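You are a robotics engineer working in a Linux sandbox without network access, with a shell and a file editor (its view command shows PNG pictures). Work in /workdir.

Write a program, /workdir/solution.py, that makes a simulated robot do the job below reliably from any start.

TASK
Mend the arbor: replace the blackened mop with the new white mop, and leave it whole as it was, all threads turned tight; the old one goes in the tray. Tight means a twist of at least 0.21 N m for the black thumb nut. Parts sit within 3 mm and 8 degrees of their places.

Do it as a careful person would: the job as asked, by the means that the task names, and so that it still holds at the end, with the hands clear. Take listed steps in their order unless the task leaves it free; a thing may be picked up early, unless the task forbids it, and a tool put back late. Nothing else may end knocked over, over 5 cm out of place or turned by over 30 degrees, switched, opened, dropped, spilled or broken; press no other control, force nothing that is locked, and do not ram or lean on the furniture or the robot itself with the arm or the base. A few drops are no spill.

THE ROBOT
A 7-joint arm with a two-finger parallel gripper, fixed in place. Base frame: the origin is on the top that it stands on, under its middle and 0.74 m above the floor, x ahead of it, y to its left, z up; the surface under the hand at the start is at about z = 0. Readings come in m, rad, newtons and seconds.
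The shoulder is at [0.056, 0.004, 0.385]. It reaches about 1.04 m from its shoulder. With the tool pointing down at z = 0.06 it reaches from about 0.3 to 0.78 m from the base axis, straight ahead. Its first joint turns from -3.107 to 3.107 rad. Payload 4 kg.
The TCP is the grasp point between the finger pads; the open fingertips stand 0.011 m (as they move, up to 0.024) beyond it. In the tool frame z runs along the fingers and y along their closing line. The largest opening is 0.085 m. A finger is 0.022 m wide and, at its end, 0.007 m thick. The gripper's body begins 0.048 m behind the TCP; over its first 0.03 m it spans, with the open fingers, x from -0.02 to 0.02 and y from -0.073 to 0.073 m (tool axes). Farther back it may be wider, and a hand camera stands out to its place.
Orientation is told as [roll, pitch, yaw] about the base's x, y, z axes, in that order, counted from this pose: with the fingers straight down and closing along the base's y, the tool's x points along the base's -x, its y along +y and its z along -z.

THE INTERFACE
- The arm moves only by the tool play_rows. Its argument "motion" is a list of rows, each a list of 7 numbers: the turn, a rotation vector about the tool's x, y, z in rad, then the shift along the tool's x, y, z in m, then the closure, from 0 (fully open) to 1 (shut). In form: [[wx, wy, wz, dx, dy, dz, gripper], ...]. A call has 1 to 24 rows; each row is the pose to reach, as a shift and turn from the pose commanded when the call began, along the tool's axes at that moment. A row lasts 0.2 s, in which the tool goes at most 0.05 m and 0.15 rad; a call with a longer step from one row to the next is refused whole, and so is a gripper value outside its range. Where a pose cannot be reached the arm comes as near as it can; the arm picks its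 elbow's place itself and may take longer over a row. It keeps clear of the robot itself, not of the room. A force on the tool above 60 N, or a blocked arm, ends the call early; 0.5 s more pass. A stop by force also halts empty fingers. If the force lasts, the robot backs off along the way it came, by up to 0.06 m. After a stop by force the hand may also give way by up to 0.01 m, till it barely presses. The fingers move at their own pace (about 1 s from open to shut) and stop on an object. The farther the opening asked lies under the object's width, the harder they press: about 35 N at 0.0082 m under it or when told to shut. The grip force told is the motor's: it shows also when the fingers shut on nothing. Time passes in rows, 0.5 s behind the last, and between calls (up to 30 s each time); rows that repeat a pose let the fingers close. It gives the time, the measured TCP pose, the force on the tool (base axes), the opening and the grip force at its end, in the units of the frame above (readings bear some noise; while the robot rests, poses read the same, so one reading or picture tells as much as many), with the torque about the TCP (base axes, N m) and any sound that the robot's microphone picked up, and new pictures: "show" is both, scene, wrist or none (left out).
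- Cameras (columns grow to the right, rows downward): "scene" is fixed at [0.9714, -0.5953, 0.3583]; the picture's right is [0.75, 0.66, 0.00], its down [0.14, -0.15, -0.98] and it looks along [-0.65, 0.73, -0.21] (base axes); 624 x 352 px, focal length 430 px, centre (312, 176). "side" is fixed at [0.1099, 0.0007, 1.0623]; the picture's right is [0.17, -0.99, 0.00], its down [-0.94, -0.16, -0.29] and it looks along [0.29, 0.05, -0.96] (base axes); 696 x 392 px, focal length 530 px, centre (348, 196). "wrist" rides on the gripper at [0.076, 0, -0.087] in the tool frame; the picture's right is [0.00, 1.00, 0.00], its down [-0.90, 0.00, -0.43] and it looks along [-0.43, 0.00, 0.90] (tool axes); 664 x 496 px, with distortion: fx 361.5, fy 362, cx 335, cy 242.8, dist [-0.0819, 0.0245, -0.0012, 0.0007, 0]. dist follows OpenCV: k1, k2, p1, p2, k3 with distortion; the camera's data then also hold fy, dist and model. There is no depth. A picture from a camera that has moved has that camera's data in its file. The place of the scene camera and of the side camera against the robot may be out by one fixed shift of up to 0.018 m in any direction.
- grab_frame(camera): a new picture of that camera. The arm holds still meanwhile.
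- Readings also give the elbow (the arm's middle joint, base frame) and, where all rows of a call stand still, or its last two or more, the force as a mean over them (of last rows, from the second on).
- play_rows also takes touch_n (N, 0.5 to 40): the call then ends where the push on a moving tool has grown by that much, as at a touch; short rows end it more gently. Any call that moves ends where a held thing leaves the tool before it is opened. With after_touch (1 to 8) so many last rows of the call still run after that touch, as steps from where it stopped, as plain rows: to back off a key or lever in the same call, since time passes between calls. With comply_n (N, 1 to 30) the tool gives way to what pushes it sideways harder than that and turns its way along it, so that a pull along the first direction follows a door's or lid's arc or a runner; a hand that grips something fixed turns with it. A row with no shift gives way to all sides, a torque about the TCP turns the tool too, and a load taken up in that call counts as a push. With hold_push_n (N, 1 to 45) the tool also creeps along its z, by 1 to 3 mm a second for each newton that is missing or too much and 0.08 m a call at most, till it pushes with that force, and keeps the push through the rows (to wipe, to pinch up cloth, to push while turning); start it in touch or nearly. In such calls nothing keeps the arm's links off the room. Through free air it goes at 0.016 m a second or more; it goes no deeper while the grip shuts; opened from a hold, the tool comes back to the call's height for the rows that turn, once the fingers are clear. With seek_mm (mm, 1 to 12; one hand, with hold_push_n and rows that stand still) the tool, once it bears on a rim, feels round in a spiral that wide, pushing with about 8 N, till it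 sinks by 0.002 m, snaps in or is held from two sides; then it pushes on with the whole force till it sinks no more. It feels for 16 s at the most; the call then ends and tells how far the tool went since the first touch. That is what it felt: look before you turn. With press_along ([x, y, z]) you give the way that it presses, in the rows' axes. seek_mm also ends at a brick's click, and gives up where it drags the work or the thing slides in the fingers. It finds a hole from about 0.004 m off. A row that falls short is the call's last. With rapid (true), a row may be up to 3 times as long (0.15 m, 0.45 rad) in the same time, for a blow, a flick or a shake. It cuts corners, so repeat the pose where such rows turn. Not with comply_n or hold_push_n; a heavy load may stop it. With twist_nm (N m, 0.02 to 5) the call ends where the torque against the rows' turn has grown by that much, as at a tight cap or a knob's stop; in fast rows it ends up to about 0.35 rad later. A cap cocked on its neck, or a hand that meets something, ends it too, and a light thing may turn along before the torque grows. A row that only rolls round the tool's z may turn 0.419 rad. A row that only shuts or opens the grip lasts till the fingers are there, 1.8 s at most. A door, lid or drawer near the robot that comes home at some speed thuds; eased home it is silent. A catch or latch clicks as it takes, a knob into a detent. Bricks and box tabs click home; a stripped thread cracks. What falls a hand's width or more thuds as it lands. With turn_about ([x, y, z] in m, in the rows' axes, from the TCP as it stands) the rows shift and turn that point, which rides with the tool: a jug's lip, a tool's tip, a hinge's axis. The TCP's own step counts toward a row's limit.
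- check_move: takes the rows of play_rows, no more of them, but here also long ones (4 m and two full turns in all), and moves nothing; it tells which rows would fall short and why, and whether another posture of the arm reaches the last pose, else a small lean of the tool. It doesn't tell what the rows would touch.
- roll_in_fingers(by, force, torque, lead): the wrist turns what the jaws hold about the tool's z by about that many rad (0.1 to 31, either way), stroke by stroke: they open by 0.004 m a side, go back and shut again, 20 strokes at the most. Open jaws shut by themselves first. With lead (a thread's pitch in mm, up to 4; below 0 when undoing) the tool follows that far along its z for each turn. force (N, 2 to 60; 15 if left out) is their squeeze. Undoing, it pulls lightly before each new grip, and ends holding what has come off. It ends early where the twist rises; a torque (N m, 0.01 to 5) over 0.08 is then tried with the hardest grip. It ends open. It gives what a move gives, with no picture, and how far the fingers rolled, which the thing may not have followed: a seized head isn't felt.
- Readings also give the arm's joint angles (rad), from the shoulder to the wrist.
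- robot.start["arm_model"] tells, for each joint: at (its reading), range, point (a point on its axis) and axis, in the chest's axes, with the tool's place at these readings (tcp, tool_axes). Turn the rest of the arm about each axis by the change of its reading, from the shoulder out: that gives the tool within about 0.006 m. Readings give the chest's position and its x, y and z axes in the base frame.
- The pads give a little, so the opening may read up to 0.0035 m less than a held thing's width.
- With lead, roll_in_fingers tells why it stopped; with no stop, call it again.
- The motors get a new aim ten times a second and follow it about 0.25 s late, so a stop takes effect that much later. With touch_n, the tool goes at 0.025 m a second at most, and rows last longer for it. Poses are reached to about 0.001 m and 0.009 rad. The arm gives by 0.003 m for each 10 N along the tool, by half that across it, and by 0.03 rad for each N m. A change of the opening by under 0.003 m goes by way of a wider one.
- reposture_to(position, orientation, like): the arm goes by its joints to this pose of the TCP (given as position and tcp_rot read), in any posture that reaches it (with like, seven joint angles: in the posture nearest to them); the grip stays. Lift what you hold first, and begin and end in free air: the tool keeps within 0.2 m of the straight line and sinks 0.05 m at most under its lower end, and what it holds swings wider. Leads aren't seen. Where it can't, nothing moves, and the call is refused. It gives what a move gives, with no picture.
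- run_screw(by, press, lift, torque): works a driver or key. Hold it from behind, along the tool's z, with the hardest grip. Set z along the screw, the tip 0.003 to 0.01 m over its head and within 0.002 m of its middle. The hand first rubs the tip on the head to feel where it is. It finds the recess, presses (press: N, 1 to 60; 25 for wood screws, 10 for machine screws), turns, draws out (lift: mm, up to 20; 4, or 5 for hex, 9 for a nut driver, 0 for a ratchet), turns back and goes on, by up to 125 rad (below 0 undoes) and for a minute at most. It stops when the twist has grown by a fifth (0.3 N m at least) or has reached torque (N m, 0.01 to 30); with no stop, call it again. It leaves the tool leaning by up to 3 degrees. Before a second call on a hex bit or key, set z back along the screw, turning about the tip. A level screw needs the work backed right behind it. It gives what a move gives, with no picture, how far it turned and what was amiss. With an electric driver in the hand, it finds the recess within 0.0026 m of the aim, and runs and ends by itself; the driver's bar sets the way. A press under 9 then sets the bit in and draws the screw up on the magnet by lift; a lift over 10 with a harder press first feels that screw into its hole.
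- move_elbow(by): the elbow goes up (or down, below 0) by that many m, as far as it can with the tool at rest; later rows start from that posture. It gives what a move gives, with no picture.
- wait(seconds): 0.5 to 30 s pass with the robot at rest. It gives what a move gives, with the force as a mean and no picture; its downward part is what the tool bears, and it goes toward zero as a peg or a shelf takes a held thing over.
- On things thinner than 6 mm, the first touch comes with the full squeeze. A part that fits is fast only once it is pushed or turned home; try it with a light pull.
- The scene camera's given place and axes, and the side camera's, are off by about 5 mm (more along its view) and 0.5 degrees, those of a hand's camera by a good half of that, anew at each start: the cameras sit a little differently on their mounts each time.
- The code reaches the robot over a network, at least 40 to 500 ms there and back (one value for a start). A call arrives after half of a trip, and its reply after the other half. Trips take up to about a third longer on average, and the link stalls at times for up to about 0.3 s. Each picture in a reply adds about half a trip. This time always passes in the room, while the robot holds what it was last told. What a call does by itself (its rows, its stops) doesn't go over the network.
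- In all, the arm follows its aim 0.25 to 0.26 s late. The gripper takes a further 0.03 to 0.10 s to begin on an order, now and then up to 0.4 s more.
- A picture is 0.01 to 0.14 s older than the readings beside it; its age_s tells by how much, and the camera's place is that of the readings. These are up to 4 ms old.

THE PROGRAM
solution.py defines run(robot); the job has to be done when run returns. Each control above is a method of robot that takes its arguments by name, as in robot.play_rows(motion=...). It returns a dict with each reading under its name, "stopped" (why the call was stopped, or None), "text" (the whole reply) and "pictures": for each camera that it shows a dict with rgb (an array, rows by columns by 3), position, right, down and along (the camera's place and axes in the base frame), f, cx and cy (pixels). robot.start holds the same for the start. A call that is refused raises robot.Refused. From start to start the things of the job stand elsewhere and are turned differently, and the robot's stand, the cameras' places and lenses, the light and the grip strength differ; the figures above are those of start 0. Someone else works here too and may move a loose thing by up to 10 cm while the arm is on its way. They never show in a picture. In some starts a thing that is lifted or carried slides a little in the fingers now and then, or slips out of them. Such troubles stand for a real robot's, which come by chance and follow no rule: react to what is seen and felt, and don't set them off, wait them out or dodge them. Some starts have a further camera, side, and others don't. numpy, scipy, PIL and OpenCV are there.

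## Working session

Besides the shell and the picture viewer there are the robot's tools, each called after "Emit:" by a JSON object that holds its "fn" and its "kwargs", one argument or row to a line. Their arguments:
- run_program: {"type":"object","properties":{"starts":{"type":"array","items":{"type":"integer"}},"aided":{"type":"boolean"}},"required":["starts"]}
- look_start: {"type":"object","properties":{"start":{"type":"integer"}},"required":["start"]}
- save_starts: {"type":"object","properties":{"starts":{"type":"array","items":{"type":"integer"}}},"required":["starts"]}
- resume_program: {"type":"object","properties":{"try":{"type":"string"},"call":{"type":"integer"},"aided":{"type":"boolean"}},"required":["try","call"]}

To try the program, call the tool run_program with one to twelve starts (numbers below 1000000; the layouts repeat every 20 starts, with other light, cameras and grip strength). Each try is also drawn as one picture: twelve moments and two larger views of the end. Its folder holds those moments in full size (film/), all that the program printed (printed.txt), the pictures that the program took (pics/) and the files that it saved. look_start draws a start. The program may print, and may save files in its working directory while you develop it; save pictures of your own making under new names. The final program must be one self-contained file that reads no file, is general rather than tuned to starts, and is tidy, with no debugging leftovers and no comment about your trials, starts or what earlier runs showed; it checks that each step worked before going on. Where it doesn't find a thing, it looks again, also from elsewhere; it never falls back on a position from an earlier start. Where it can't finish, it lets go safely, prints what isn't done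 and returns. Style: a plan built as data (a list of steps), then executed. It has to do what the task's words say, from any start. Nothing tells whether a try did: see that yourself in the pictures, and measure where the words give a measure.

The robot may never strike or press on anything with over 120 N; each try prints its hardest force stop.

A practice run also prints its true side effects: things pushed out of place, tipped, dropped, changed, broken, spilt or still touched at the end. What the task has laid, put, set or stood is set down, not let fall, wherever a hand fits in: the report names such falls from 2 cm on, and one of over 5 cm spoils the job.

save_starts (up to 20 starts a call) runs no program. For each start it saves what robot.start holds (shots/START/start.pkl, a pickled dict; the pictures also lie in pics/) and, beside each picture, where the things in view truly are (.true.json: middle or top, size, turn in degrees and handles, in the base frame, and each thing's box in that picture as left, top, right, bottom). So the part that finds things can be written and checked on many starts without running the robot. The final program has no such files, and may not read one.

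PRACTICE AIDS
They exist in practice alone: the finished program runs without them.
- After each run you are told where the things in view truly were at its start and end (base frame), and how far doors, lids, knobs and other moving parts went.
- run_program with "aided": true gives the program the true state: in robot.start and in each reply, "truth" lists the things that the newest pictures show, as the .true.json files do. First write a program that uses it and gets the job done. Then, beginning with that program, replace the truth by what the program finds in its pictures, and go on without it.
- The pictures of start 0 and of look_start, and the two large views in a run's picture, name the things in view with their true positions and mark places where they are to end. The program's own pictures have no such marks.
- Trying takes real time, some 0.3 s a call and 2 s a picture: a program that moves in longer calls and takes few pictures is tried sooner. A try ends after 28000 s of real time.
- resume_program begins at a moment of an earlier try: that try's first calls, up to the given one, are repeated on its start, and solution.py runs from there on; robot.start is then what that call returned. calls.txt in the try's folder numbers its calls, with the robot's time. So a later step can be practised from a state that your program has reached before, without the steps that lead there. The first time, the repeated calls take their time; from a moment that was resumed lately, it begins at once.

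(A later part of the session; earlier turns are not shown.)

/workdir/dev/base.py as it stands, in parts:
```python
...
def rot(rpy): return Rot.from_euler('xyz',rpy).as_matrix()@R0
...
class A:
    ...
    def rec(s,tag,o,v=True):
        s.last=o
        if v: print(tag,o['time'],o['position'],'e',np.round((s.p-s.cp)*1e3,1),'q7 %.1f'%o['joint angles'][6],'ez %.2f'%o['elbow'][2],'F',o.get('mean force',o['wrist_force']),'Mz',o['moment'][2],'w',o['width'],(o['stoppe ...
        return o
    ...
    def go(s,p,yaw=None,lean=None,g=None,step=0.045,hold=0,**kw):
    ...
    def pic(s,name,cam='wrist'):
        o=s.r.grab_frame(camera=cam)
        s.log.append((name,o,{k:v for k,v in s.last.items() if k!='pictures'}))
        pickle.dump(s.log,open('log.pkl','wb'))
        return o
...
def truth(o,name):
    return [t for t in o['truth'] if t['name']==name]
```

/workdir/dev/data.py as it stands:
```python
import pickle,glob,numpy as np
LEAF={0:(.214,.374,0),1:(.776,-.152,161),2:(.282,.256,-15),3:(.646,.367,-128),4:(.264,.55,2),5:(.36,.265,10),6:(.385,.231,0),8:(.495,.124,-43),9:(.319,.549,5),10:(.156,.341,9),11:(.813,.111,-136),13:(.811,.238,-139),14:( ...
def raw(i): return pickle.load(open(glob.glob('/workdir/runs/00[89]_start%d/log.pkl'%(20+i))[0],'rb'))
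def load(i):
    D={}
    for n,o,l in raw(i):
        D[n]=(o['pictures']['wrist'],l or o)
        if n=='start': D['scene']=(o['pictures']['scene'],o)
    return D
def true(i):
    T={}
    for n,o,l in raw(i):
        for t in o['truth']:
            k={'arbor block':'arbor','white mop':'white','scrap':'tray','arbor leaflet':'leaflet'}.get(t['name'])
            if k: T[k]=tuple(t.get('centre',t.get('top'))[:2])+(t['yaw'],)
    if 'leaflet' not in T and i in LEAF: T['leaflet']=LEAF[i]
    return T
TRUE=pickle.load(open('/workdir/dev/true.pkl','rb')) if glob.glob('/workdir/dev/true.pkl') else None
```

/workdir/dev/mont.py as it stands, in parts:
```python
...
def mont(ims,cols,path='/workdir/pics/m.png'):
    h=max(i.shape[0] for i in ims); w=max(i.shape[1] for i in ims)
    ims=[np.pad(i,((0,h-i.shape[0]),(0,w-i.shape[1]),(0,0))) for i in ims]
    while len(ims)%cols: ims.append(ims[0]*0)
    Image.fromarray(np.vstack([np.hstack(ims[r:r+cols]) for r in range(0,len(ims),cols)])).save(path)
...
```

View /workdir/pics/m.png

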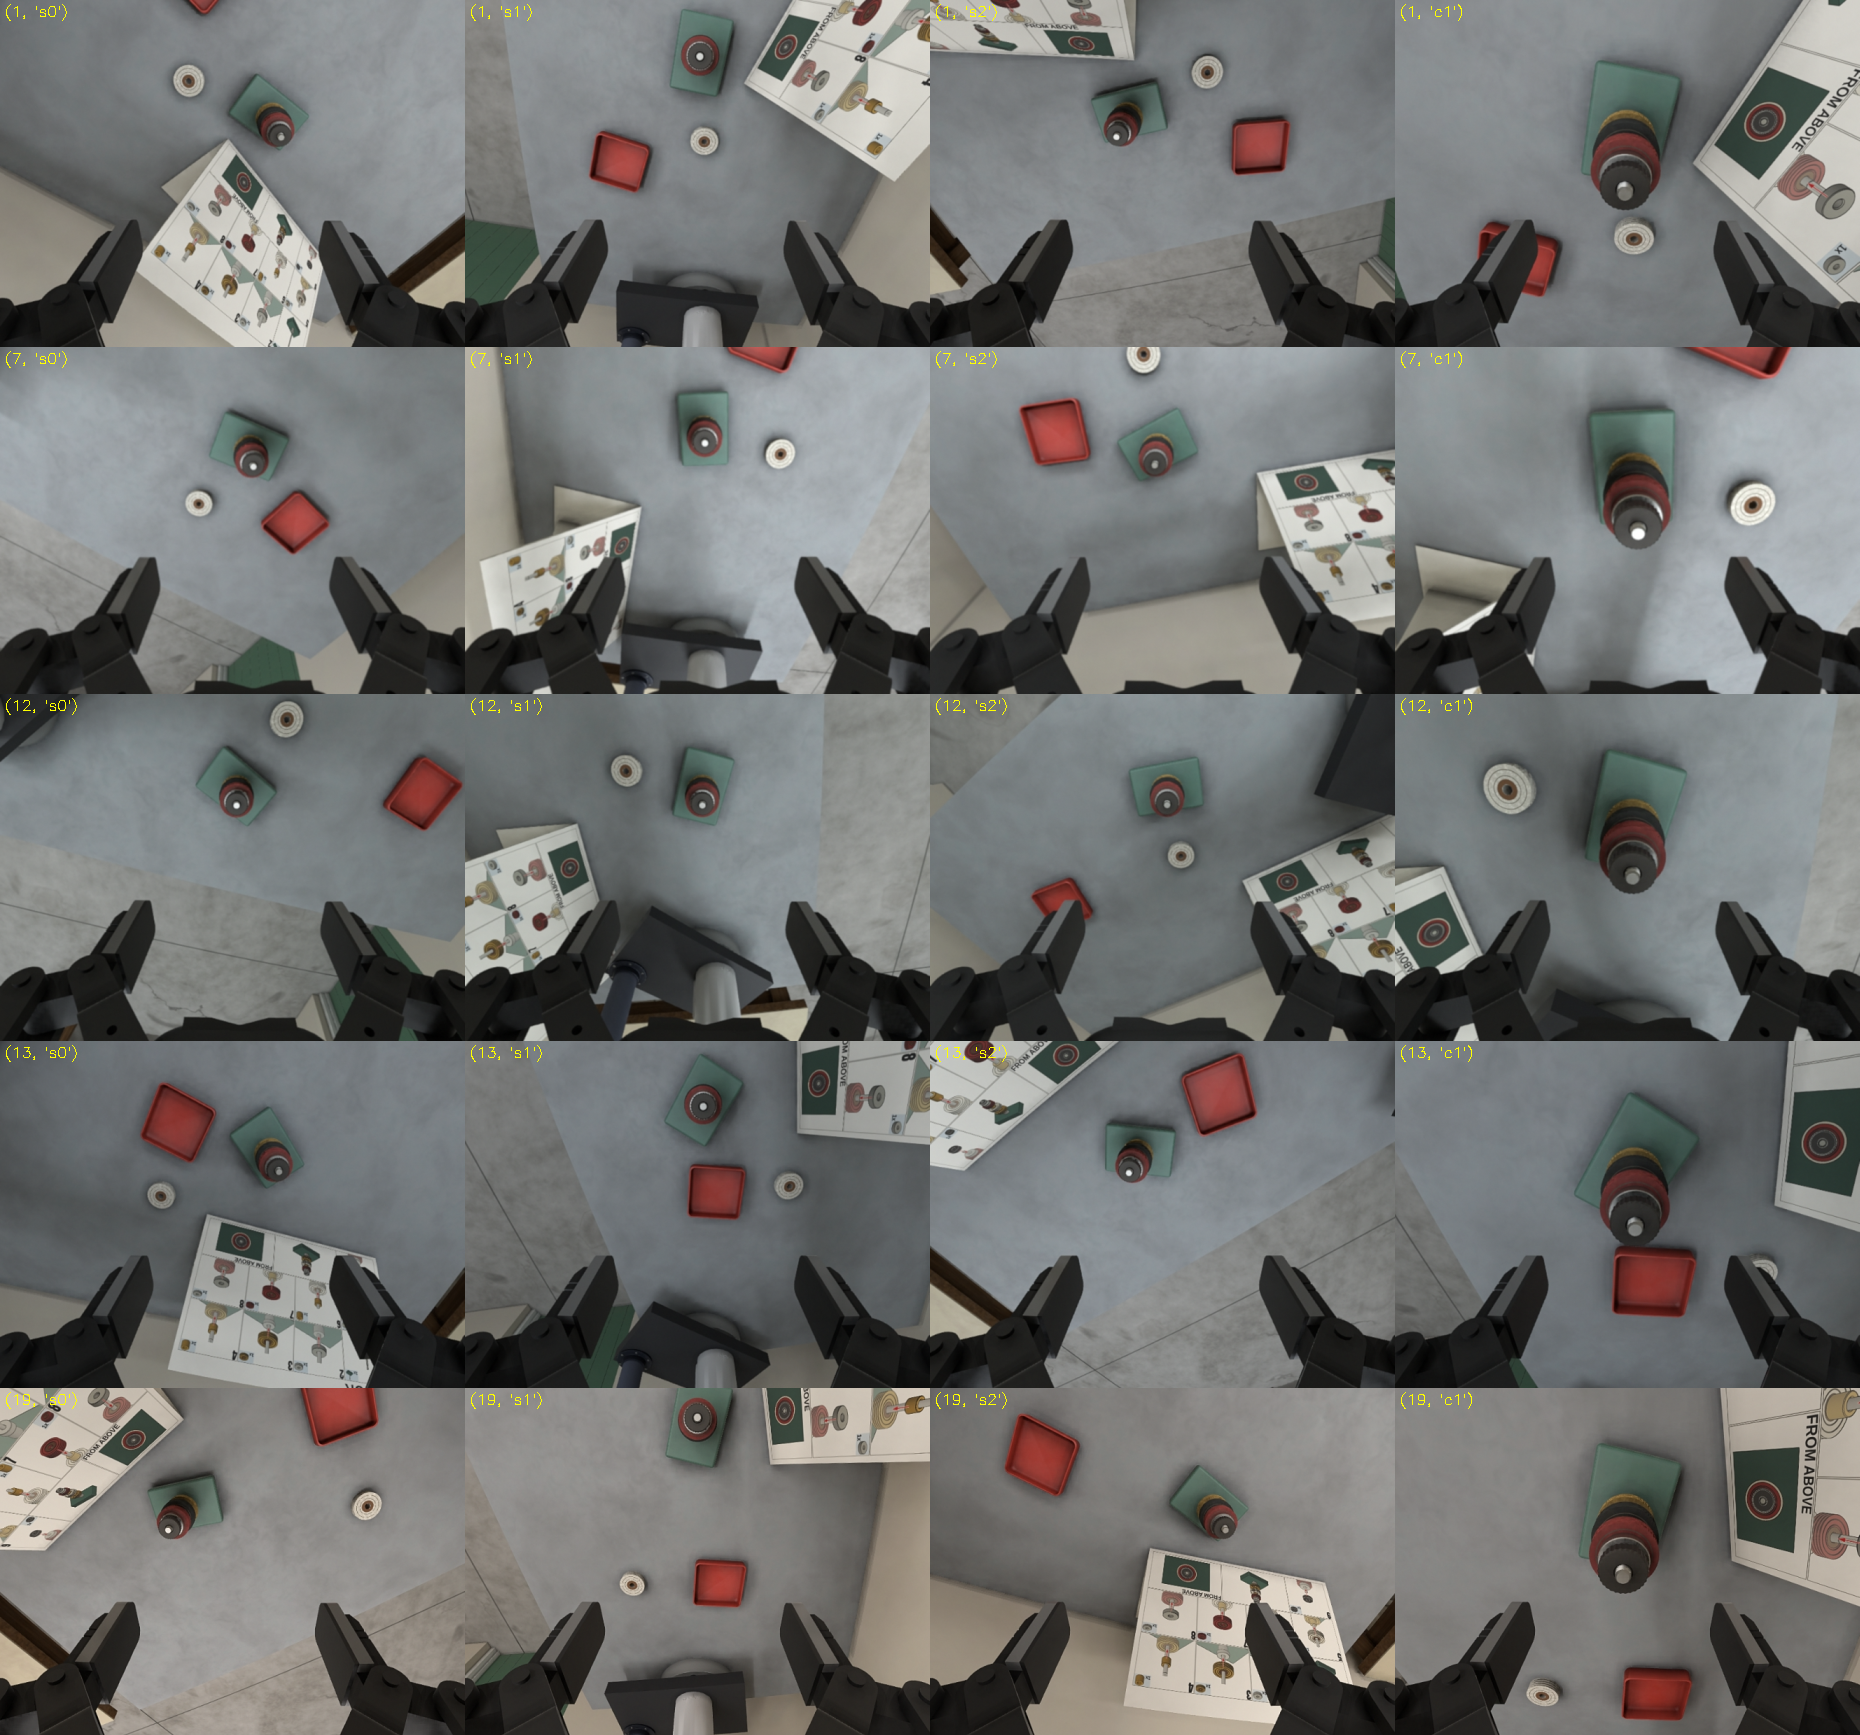

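```bash
cd /workdir
cat dev/base.py > solution.py; cat >> solution.py <<'EOF'
def run(robot):
    a=A(robot)
    a.rec=lambda tag,o,v=True: A.rec(a,tag,o,False)
    def rep(p,az):
        yaw=az+np.pi
        o=robot.reposture_to(position=p.tolist(),orientation=[0,0,float((yaw+np.pi)%(2*np.pi)-np.pi)],like=[float(az),0.6,0,1.1,0,1.4,0])
        a.cp=p; a.yaw=yaw; a.lean=0; a.cR=rot([0,0,yaw]); a.rec('rep',o)
    def chk(poses):
        rows=[[float(x) for x in list(Rot.from_matrix(a.cR.T@rot([0,l,y])).as_rotvec())+list(a.cR.T@(np.array(p)-a.cp))+[0]] for p,y,l in poses]
        return robot.check_move(motion=rows)
    az=0.9; u=np.array([np.cos(az),np.sin(az),0]); Z=lambda z:np.array([0,0,z]); L=0.6
    rep(0.45*u+Z(0.35),az)
    o=chk([(0.45*u+Z(0.2),az+np.pi,0)]); print(o)
    o=chk([(0.45*u+Z(0.2),az+np.pi,0),(0.9*u+Z(0.2),az+np.pi,0)]); print(o)
    for r,z in ((0.32,0.03),(0.42,0.11),(0.48,0.11),(0.55,0.11),(0.68,0.11),(0.86,0.03)):
        s=''
        for rel in (0,0.3,0.6,0.9,1.2,1.5,1.8,2.1):
            y=az+np.pi+rel
            o=chk([(min(r,0.6)*u+Z(0.25),y,0),(r*u+Z(0.21),y,L),(r*u+Z(z),y,L)])
            s+=' | %.1f %s'%(rel,o['text'][:60].replace('\n',' '))
        print(r,s)
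    c=np.array(truth(robot.start,'arbor block')[0]['centre'])*[1,1,0]
    a.go(c+Z(0.35),np.pi); a.go(c+Z(0.25)); a.pic('hand','scene')
    a.go(c+Z(0.25),np.pi/2); a.pic('hand','scene')
    a.go(c+Z(0.135),hold=2); A.rec(a,'palm',a.go(c+Z(0.105),touch_n=3))
    a.go(c+Z(0.25))
EOF
python3 -c "
import sys; sys.path.insert(0,'dev')
from data import *; from mont import *
def proj(p,P):
    d=P-p['position']; z=d@p['along']; x=d@p['right']/z; y=d@p['down']/z
    k1,k2,p1,p2,_=p['dist']; r=x*x+y*y; s=1+k1*r+k2*r*r
    return (p['f']*(x*s+2*p1*x*y+p2*(r+2*x*x))+p['cx']).astype('f4'),(p['fy']*(y*s+p1*(r+2*y*y)+2*p2*x*y)+p['cy']).astype('f4')
ims=[]
for i,k in ((1,'s0'),(13,'s0'),(19,'s2'),(4,'start'),(15,'start'),(9,'start')):
    p=load(i)[k][0]; x,y,a=TRUE[i]['leaflet']; a=np.radians(a); t=np.radians(26.8)
    U,V=np.meshgrid(np.arange(-.25,.25,.001),np.arange(.33,-.03,-.001))
    ly=-.0965+V*np.sin(t)
    P=np.dstack([x+U*np.cos(a)-ly*np.sin(a),y+U*np.sin(a)+ly*np.cos(a),V*np.cos(t)])
    im=cv2.remap(p['rgb'],*proj(p,P),cv2.INTER_LINEAR); cv2.rectangle(im,(40,33),(460,330),(255,0,255),1); ims.append(im)
mont(ims,3)
"
```

```text
(no output)
```

Emit:
{"fn": "run_program", "kwargs": {
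  "starts": [18],
  "aided": true
}}

```text
start 18: the program ran to its end; ended at 24 s after 59 calls; force stops 0; side effects: none; picture: runs/010_start18/film.png
truly, at the start (base frame, m): arbor block middle [0.35, 0.284, 0.083], turned 53.0 degrees; steel flange middle [0.35, 0.284, 0.05], turned 53.0 degrees; yellow sisal mop middle [0.35, 0.284, 0.062], turned 53.0 degrees; brass spacer middle [0.35, 0.284, 0.078], turned 53.0 degrees; white mop middle [0.209, 0.362, 0.008], turned -127.0 degrees; brass spacer middle [0.35, 0.284, 0.112], turned 53.0 degrees; red felt mop middle [0.35, 0.284, 0.128], turned 53.0 degrees; steel flange middle [0.35, 0.284, 0.14], turned 53.0 degrees; black thumb nut middle [0.35, 0.284, 0.152], turned 53.0 degrees; blackened mop middle [0.35, 0.284, 0.095], turned 53.0 degrees; scrap top [0.346, 0.498, 0.004], turned -121.0 degrees; tray middle [0.346, 0.498, 0.013], turned -121.0 degrees; arbor leaflet middle [-0.01, 0.492, 0.133], turned 40.0 degrees
truly, at the end (base frame, m): arbor block middle [0.35, 0.284, 0.083], turned 53.0 degrees; steel flange middle [0.35, 0.284, 0.05], turned 53.0 degrees; yellow sisal mop middle [0.35, 0.284, 0.062], turned 53.0 degrees; brass spacer middle [0.35, 0.284, 0.078], turned 53.0 degrees; white mop middle [0.209, 0.362, 0.008], turned -127.0 degrees; brass spacer middle [0.35, 0.284, 0.112], turned 53.0 degrees; red felt mop middle [0.35, 0.284, 0.128], turned 53.0 degrees; steel flange middle [0.35, 0.284, 0.14], turned 53.0 degrees; black thumb nut middle [0.35, 0.284, 0.152], turned 53.0 degrees; blackened mop middle [0.35, 0.284, 0.095], turned 53.0 degrees; scrap top [0.346, 0.498, 0.004], turned -121.0 degrees; tray middle [0.346, 0.498, 0.013], turned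 -121.0 degrees; arbor leaflet middle [-0.01, 0.492, 0.133], turned 40.0 degrees
ame': 'blackened mop', 'centre': [0.35, 0.284, 0.095], 'size': [0.056, 0.056, 0.016], 'yaw': 53.0, 'tilt': 0, 'foot_top_z': [0.087, 0.103]}, {'name': 'scrap', 'top': [0.346, 0.498, 0.004], 'size': [0.104, 0.104], 'yaw': -121.0}, {'name': 'tray', 'centre': [0.346, 0.498, 0.013], 'size': [0.11, 0.11, 0.025], 'yaw': -121.0, 'tilt': 0, 'foot_top_z': [0.0, 0.025]}, {'name': 'arbor leaflet', 'centre': [-0.01, 0.492, 0.133], 'size': [0.42, 0.193, 0.265], 'yaw': 40.0, 'tilt': 0, 'foot_top_z': [0.0, 0.265]}], 'pictures': {}}
0.32  | 0.0 would fall short: row 2, 3 (row 2: joint 4 at its end (1 is  | 0.3 would fall short: row 2, 3 (row 2: joint 4 at its end (1 is  | 0.6 would fall short: row 2, 3 (row 2: joint 4 at its end (1 is  | 0.9 would fall short: row 2, 3 (row 2: joint 4 at its end (1 is  | 1.2 every row is in reach | 1.5 every row is in reach | 1.8 every row is in reach | 2.1 every row is in reach
0.42  | 0.0 would fall short: row 2, 3 (row 2: joint 4 at its end (1 is  | 0.3 would fall short: row 3 (row 3: joint 4 at its end (1 is at  | 0.6 every row is in reach | 0.9 every row is in reach | 1.2 every row is in reach | 1.5 every row is in reach | 1.8 every row is in reach | 2.1 every row is in reach
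0.48  | 0.0 every row is in reach | 0.3 every row is in reach | 0.6 every row is in reach | 0.9 every row is in reach | 1.2 every row is in reach | 1.5 every row is in reach | 1.8 every row is in reach | 2.1 every row is in reach
0.55  | 0.0 every row is in reach | 0.3 every row is in reach | 0.6 every row is in reach | 0.9 every row is in reach | 1.2 every row is in reach | 1.5 every row is in reach | 1.8 every row is in reach | 2.1 every row is in reach
0.68  | 0.0 every row is in reach | 0.3 every row is in reach | 0.6 every row is in reach | 0.9 every row is in reach | 1.2 every row is in reach | 1.5 every row is in reach | 1.8 every row is in reach | 2.1 would fall short: row 2 (row 2: joint 4 at its end (1 is at 
0.86  | 0.0 every row is in reach | 0.3 every row is in reach | 0.6 every row is in reach | 0.9 every row is in reach | 1.2 would fall short: row 2, 3 (row 2: joint 4 at its end (1 is  | 1.5 would fall short: row 2, 3 (row 2: joint 4 at its end (1 is  | 1.8 would fall short: row 2, 3 (row 2: joint 4 at its end (1 is  | 2.1 would fall short: row 2, 3 (row 2: joint 4 at its end (1 is 
palm 22.9 [0.3499, 0.2838, 0.1175] e [-0.1 -0.2  0. ] q7 -2.2 ez 0.71 F [-1.0, -0.8, 0.3] Mz 0.01 w 0.0852 stopped in row 1: the force on the tool changed by as much a
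```

View /workdir/pics/m.png

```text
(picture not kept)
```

```bash
cd /workdir; cat runs/010*/printed.txt | cut -c1-650
```

```text
{'stopped': None, 'text': 'every row is in reach', 'every row is in reach': '', 'truth': [{'name': 'arbor block', 'centre': [0.35, 0.284, 0.083], 'size': [0.13, 0.09, 0.166], 'yaw': 53.0, 'tilt': 0, 'foot_top_z': [0.0, 0.166]}, {'name': 'steel flange', 'centre': [0.35, 0.284, 0.05], 'size': [0.036, 0.034, 0.01], 'yaw': 53.0, 'tilt': 0, 'foot_top_z': [0.045, 0.055]}, {'name': 'yellow sisal mop', 'centre': [0.35, 0.284, 0.062], 'size': [0.056, 0.056, 0.014], 'yaw': 53.0, 'tilt': 0, 'foot_top_z': [0.055, 0.069]}, {'name': 'brass spacer', 'centre': [0.35, 0.284, 0.078], 'size': [0.022, 0.021, 0.018], 'yaw': 53.0, 'tilt': 0, 'foot_top_z': [0.069, 
{'stopped': None, 'text': 'would fall short: row 2 (row 2: joint 4 at its end (1 is at the shoulder); short by 0.138 m and 0.0 rad; no clear posture reaches the last pose from here)', 'would fall short': 'row 2 (row 2: joint 4 at its end (1 is at the shoulder); short by 0.138 m and 0.0 rad; no clear posture reaches the last pose from here)', 'truth': [{'name': 'arbor block', 'centre': [0.35, 0.284, 0.083], 'size': [0.13, 0.09, 0.166], 'yaw': 53.0, 'tilt': 0, 'foot_top_z': [0.0, 0.166]}, {'name': 'steel flange', 'centre': [0.35, 0.284, 0.05], 'size': [0.036, 0.034, 0.01], 'yaw': 53.0, 'tilt': 0, 'foot_top_z': [0.045, 0.055]}, {'name': 'yellow 
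0.32  | 0.0 would fall short: row 2, 3 (row 2: joint 4 at its end (1 is  | 0.3 would fall short: row 2, 3 (row 2: joint 4 at its end (1 is  | 0.6 would fall short: row 2, 3 (row 2: joint 4 at its end (1 is  | 0.9 would fall short: row 2, 3 (row 2: joint 4 at its end (1 is  | 1.2 every row is in reach | 1.5 every row is in reach | 1.8 every row is in reach | 2.1 every row is in reach
0.42  | 0.0 would fall short: row 2, 3 (row 2: joint 4 at its end (1 is  | 0.3 would fall short: row 3 (row 3: joint 4 at its end (1 is at  | 0.6 every row is in reach | 0.9 every row is in reach | 1.2 every row is in reach | 1.5 every row is in reach | 1.8 every row is in reach | 2.1 every row is in reach
0.48  | 0.0 every row is in reach | 0.3 every row is in reach | 0.6 every row is in reach | 0.9 every row is in reach | 1.2 every row is in reach | 1.5 every row is in reach | 1.8 every row is in reach | 2.1 every row is in reach
0.55  | 0.0 every row is in reach | 0.3 every row is in reach | 0.6 every row is in reach | 0.9 every row is in reach | 1.2 every row is in reach | 1.5 every row is in reach | 1.8 every row is in reach | 2.1 every row is in reach
0.68  | 0.0 every row is in reach | 0.3 every row is in reach | 0.6 every row is in reach | 0.9 every row is in reach | 1.2 every row is in reach | 1.5 every row is in reach | 1.8 every row is in reach | 2.1 would fall short: row 2 (row 2: joint 4 at its end (1 is at 
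0.86  | 0.0 every row is in reach | 0.3 every row is in reach | 0.6 every row is in reach | 0.9 every row is in reach | 1.2 would fall short: row 2, 3 (row 2: joint 4 at its end (1 is  | 1.5 would fall short: row 2, 3 (row 2: joint 4 at its end (1 is  | 1.8 would fall short: row 2, 3 (row 2: joint 4 at its end (1 is  | 2.1 would fall short: row 2, 3 (row 2: joint 4 at its end (1 is 
palm 22.9 [0.3499, 0.2838, 0.1175] e [-0.1 -0.2  0. ] q7 -2.2 ez 0.71 F [-1.0, -0.8, 0.3] Mz 0.01 w 0.0852 stopped in row 1: the force on the tool changed by as much a 
```

```bash
cd /workdir
mkdir -p dev/parts; cat > dev/parts/10_head.py <<'EOF'
"""Mend the arbor: swap the blackened mop for the white one and close the stack again.

Everything is found with the wrist camera. Lengths are in metres and angles in radians,
in the base frame unless a name says otherwise.
"""
from collections import namedtuple

import cv2
import numpy as np
from scipy import ndimage, optimize
from scipy.spatial.transform import Rotation

UP = np.array([0.0, 0.0, 1.0])
EOF
cat > dev/parts/30_view.py <<'EOF'


# ---------------------------------------------------------------- pictures

class View:
    """A wrist picture with the camera's pose, corrected by the mount's calibration."""

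    def __init__(self, picture, width, mount=np.zeros(6)):
        self.picture, self.width = picture, width
        given = np.column_stack([picture[k] for k in ("right", "down", "along")])
        given = Rotation.from_matrix(given).as_matrix()
        self.axes = given @ Rotation.from_rotvec(mount[3:]).as_matrix()
        self.eye = picture["position"] + given @ mount[:3]
        self.tool = given @ CAMERA_AXES.T
        self.tcp = picture["position"] - self.tool @ CAMERA_PLACE
        self.focal = np.array([picture["f"], picture.get("fy", picture["f"])])
        self.centre = np.array([picture["cx"], picture["cy"]])
        self.dist = np.array(picture.get("dist", np.zeros(5)), float)

    def pixels(self, points):
        """Where base points (..., 3) show in the picture."""
        d = (points - self.eye) @ self.axes
        x, y = np.moveaxis(np.clip(d[..., :2] / np.maximum(d[..., 2:], 1e-3), -1.6, 1.6), -1, 0)
        k1, k2, p1, p2, k3 = self.dist
        rr = x * x + y * y
        gain = 1 + rr * (k1 + rr * (k2 + rr * k3))
        bent = np.stack([x * gain + 2 * p1 * x * y + p2 * (rr + 2 * x * x),
                         y * gain + 2 * p2 * x * y + p1 * (rr + 2 * y * y)], -1)
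        return bent * self.focal + self.centre

    def points(self, pixels, z):
        """Where the rays through these pixels meet the level plane at height z."""
        flat = ((np.array(pixels, float) - self.centre) / self.focal).reshape(-1, 1, 2)
        flat = cv2.undistortPoints(flat, np.eye(3), self.dist).reshape(-1, 2)
        rays = np.column_stack([flat, np.ones(len(flat))]) @ self.axes.T
        return self.eye + rays * ((z - self.eye[2]) / np.minimum(rays[:, 2:], -1e-3))

    def sample(self, image, points, outside=0.0):
        """The values of an image of this view at a grid (rows, columns, 3) of base points."""
        at = self.pixels(points).astype(np.float32)
        return cv2.remap(image, at, None, cv2.INTER_LINEAR, borderValue=(outside,) * 3)
EOF
python3 -c "
import sys; sys.path.insert(0,'dev')
from data import *; from mont import *
exec(open('dev/parts/10_head.py').read()); CAMERA_AXES=np.eye(3); CAMERA_PLACE=np.zeros(3)
exec(open('dev/parts/30_view.py').read())
def grid(i,t,y0,U,V):
    x,y,a=TRUE[i]['leaflet']; a=np.radians(a); ly=y0+V*np.sin(t)
    return np.dstack([x+U*np.cos(a)-ly*np.sin(a),y+U*np.sin(a)+ly*np.cos(a),V*np.cos(t)])
U,V=np.meshgrid(np.arange(-.25,.25,.001),np.arange(.33,-.03,-.001))
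ims=[]
for t in (22,24):
  for i,k in ((1,'s0'),(13,'s0'),(19,'s2'),(4,'start')):
    v=View(load(i)[k][0],0.085)
    im=v.sample(v.picture['rgb'],grid(i,np.radians(t),-.0965,U,V)); cv2.rectangle(im,(40,33),(460,330),(255,0,255),1); ims.append(im)
mont(ims,4)
D=load(3)
for k in ('start','s1','c1'):
    p,l=D[k]; from base import rot
    R=rot(l['tcp_rot']); print(R.T@(p['position']-l['position']),np.round(R.T@np.column_stack([p[k] for k in ('right','down','along')]),4).tolist())
"
```

```text
[ 0.0768 -0.001  -0.0862] [[0.0, -0.9023, -0.4312], [1.0, -0.0004, 0.0007], [-0.0008, -0.4312, 0.9023]]
[ 0.07523797  0.00046375 -0.08625319] [[0.0007, -0.9034, -0.429], [1.0, 0.0004, 0.0009], [-0.0006, -0.429, 0.9034]]
[ 0.07482863  0.00049189 -0.08585007] [[-0.0008, -0.9032, -0.4292], [1.0, -0.0012, 0.0005], [-0.001, -0.4292, 0.9032]]
```

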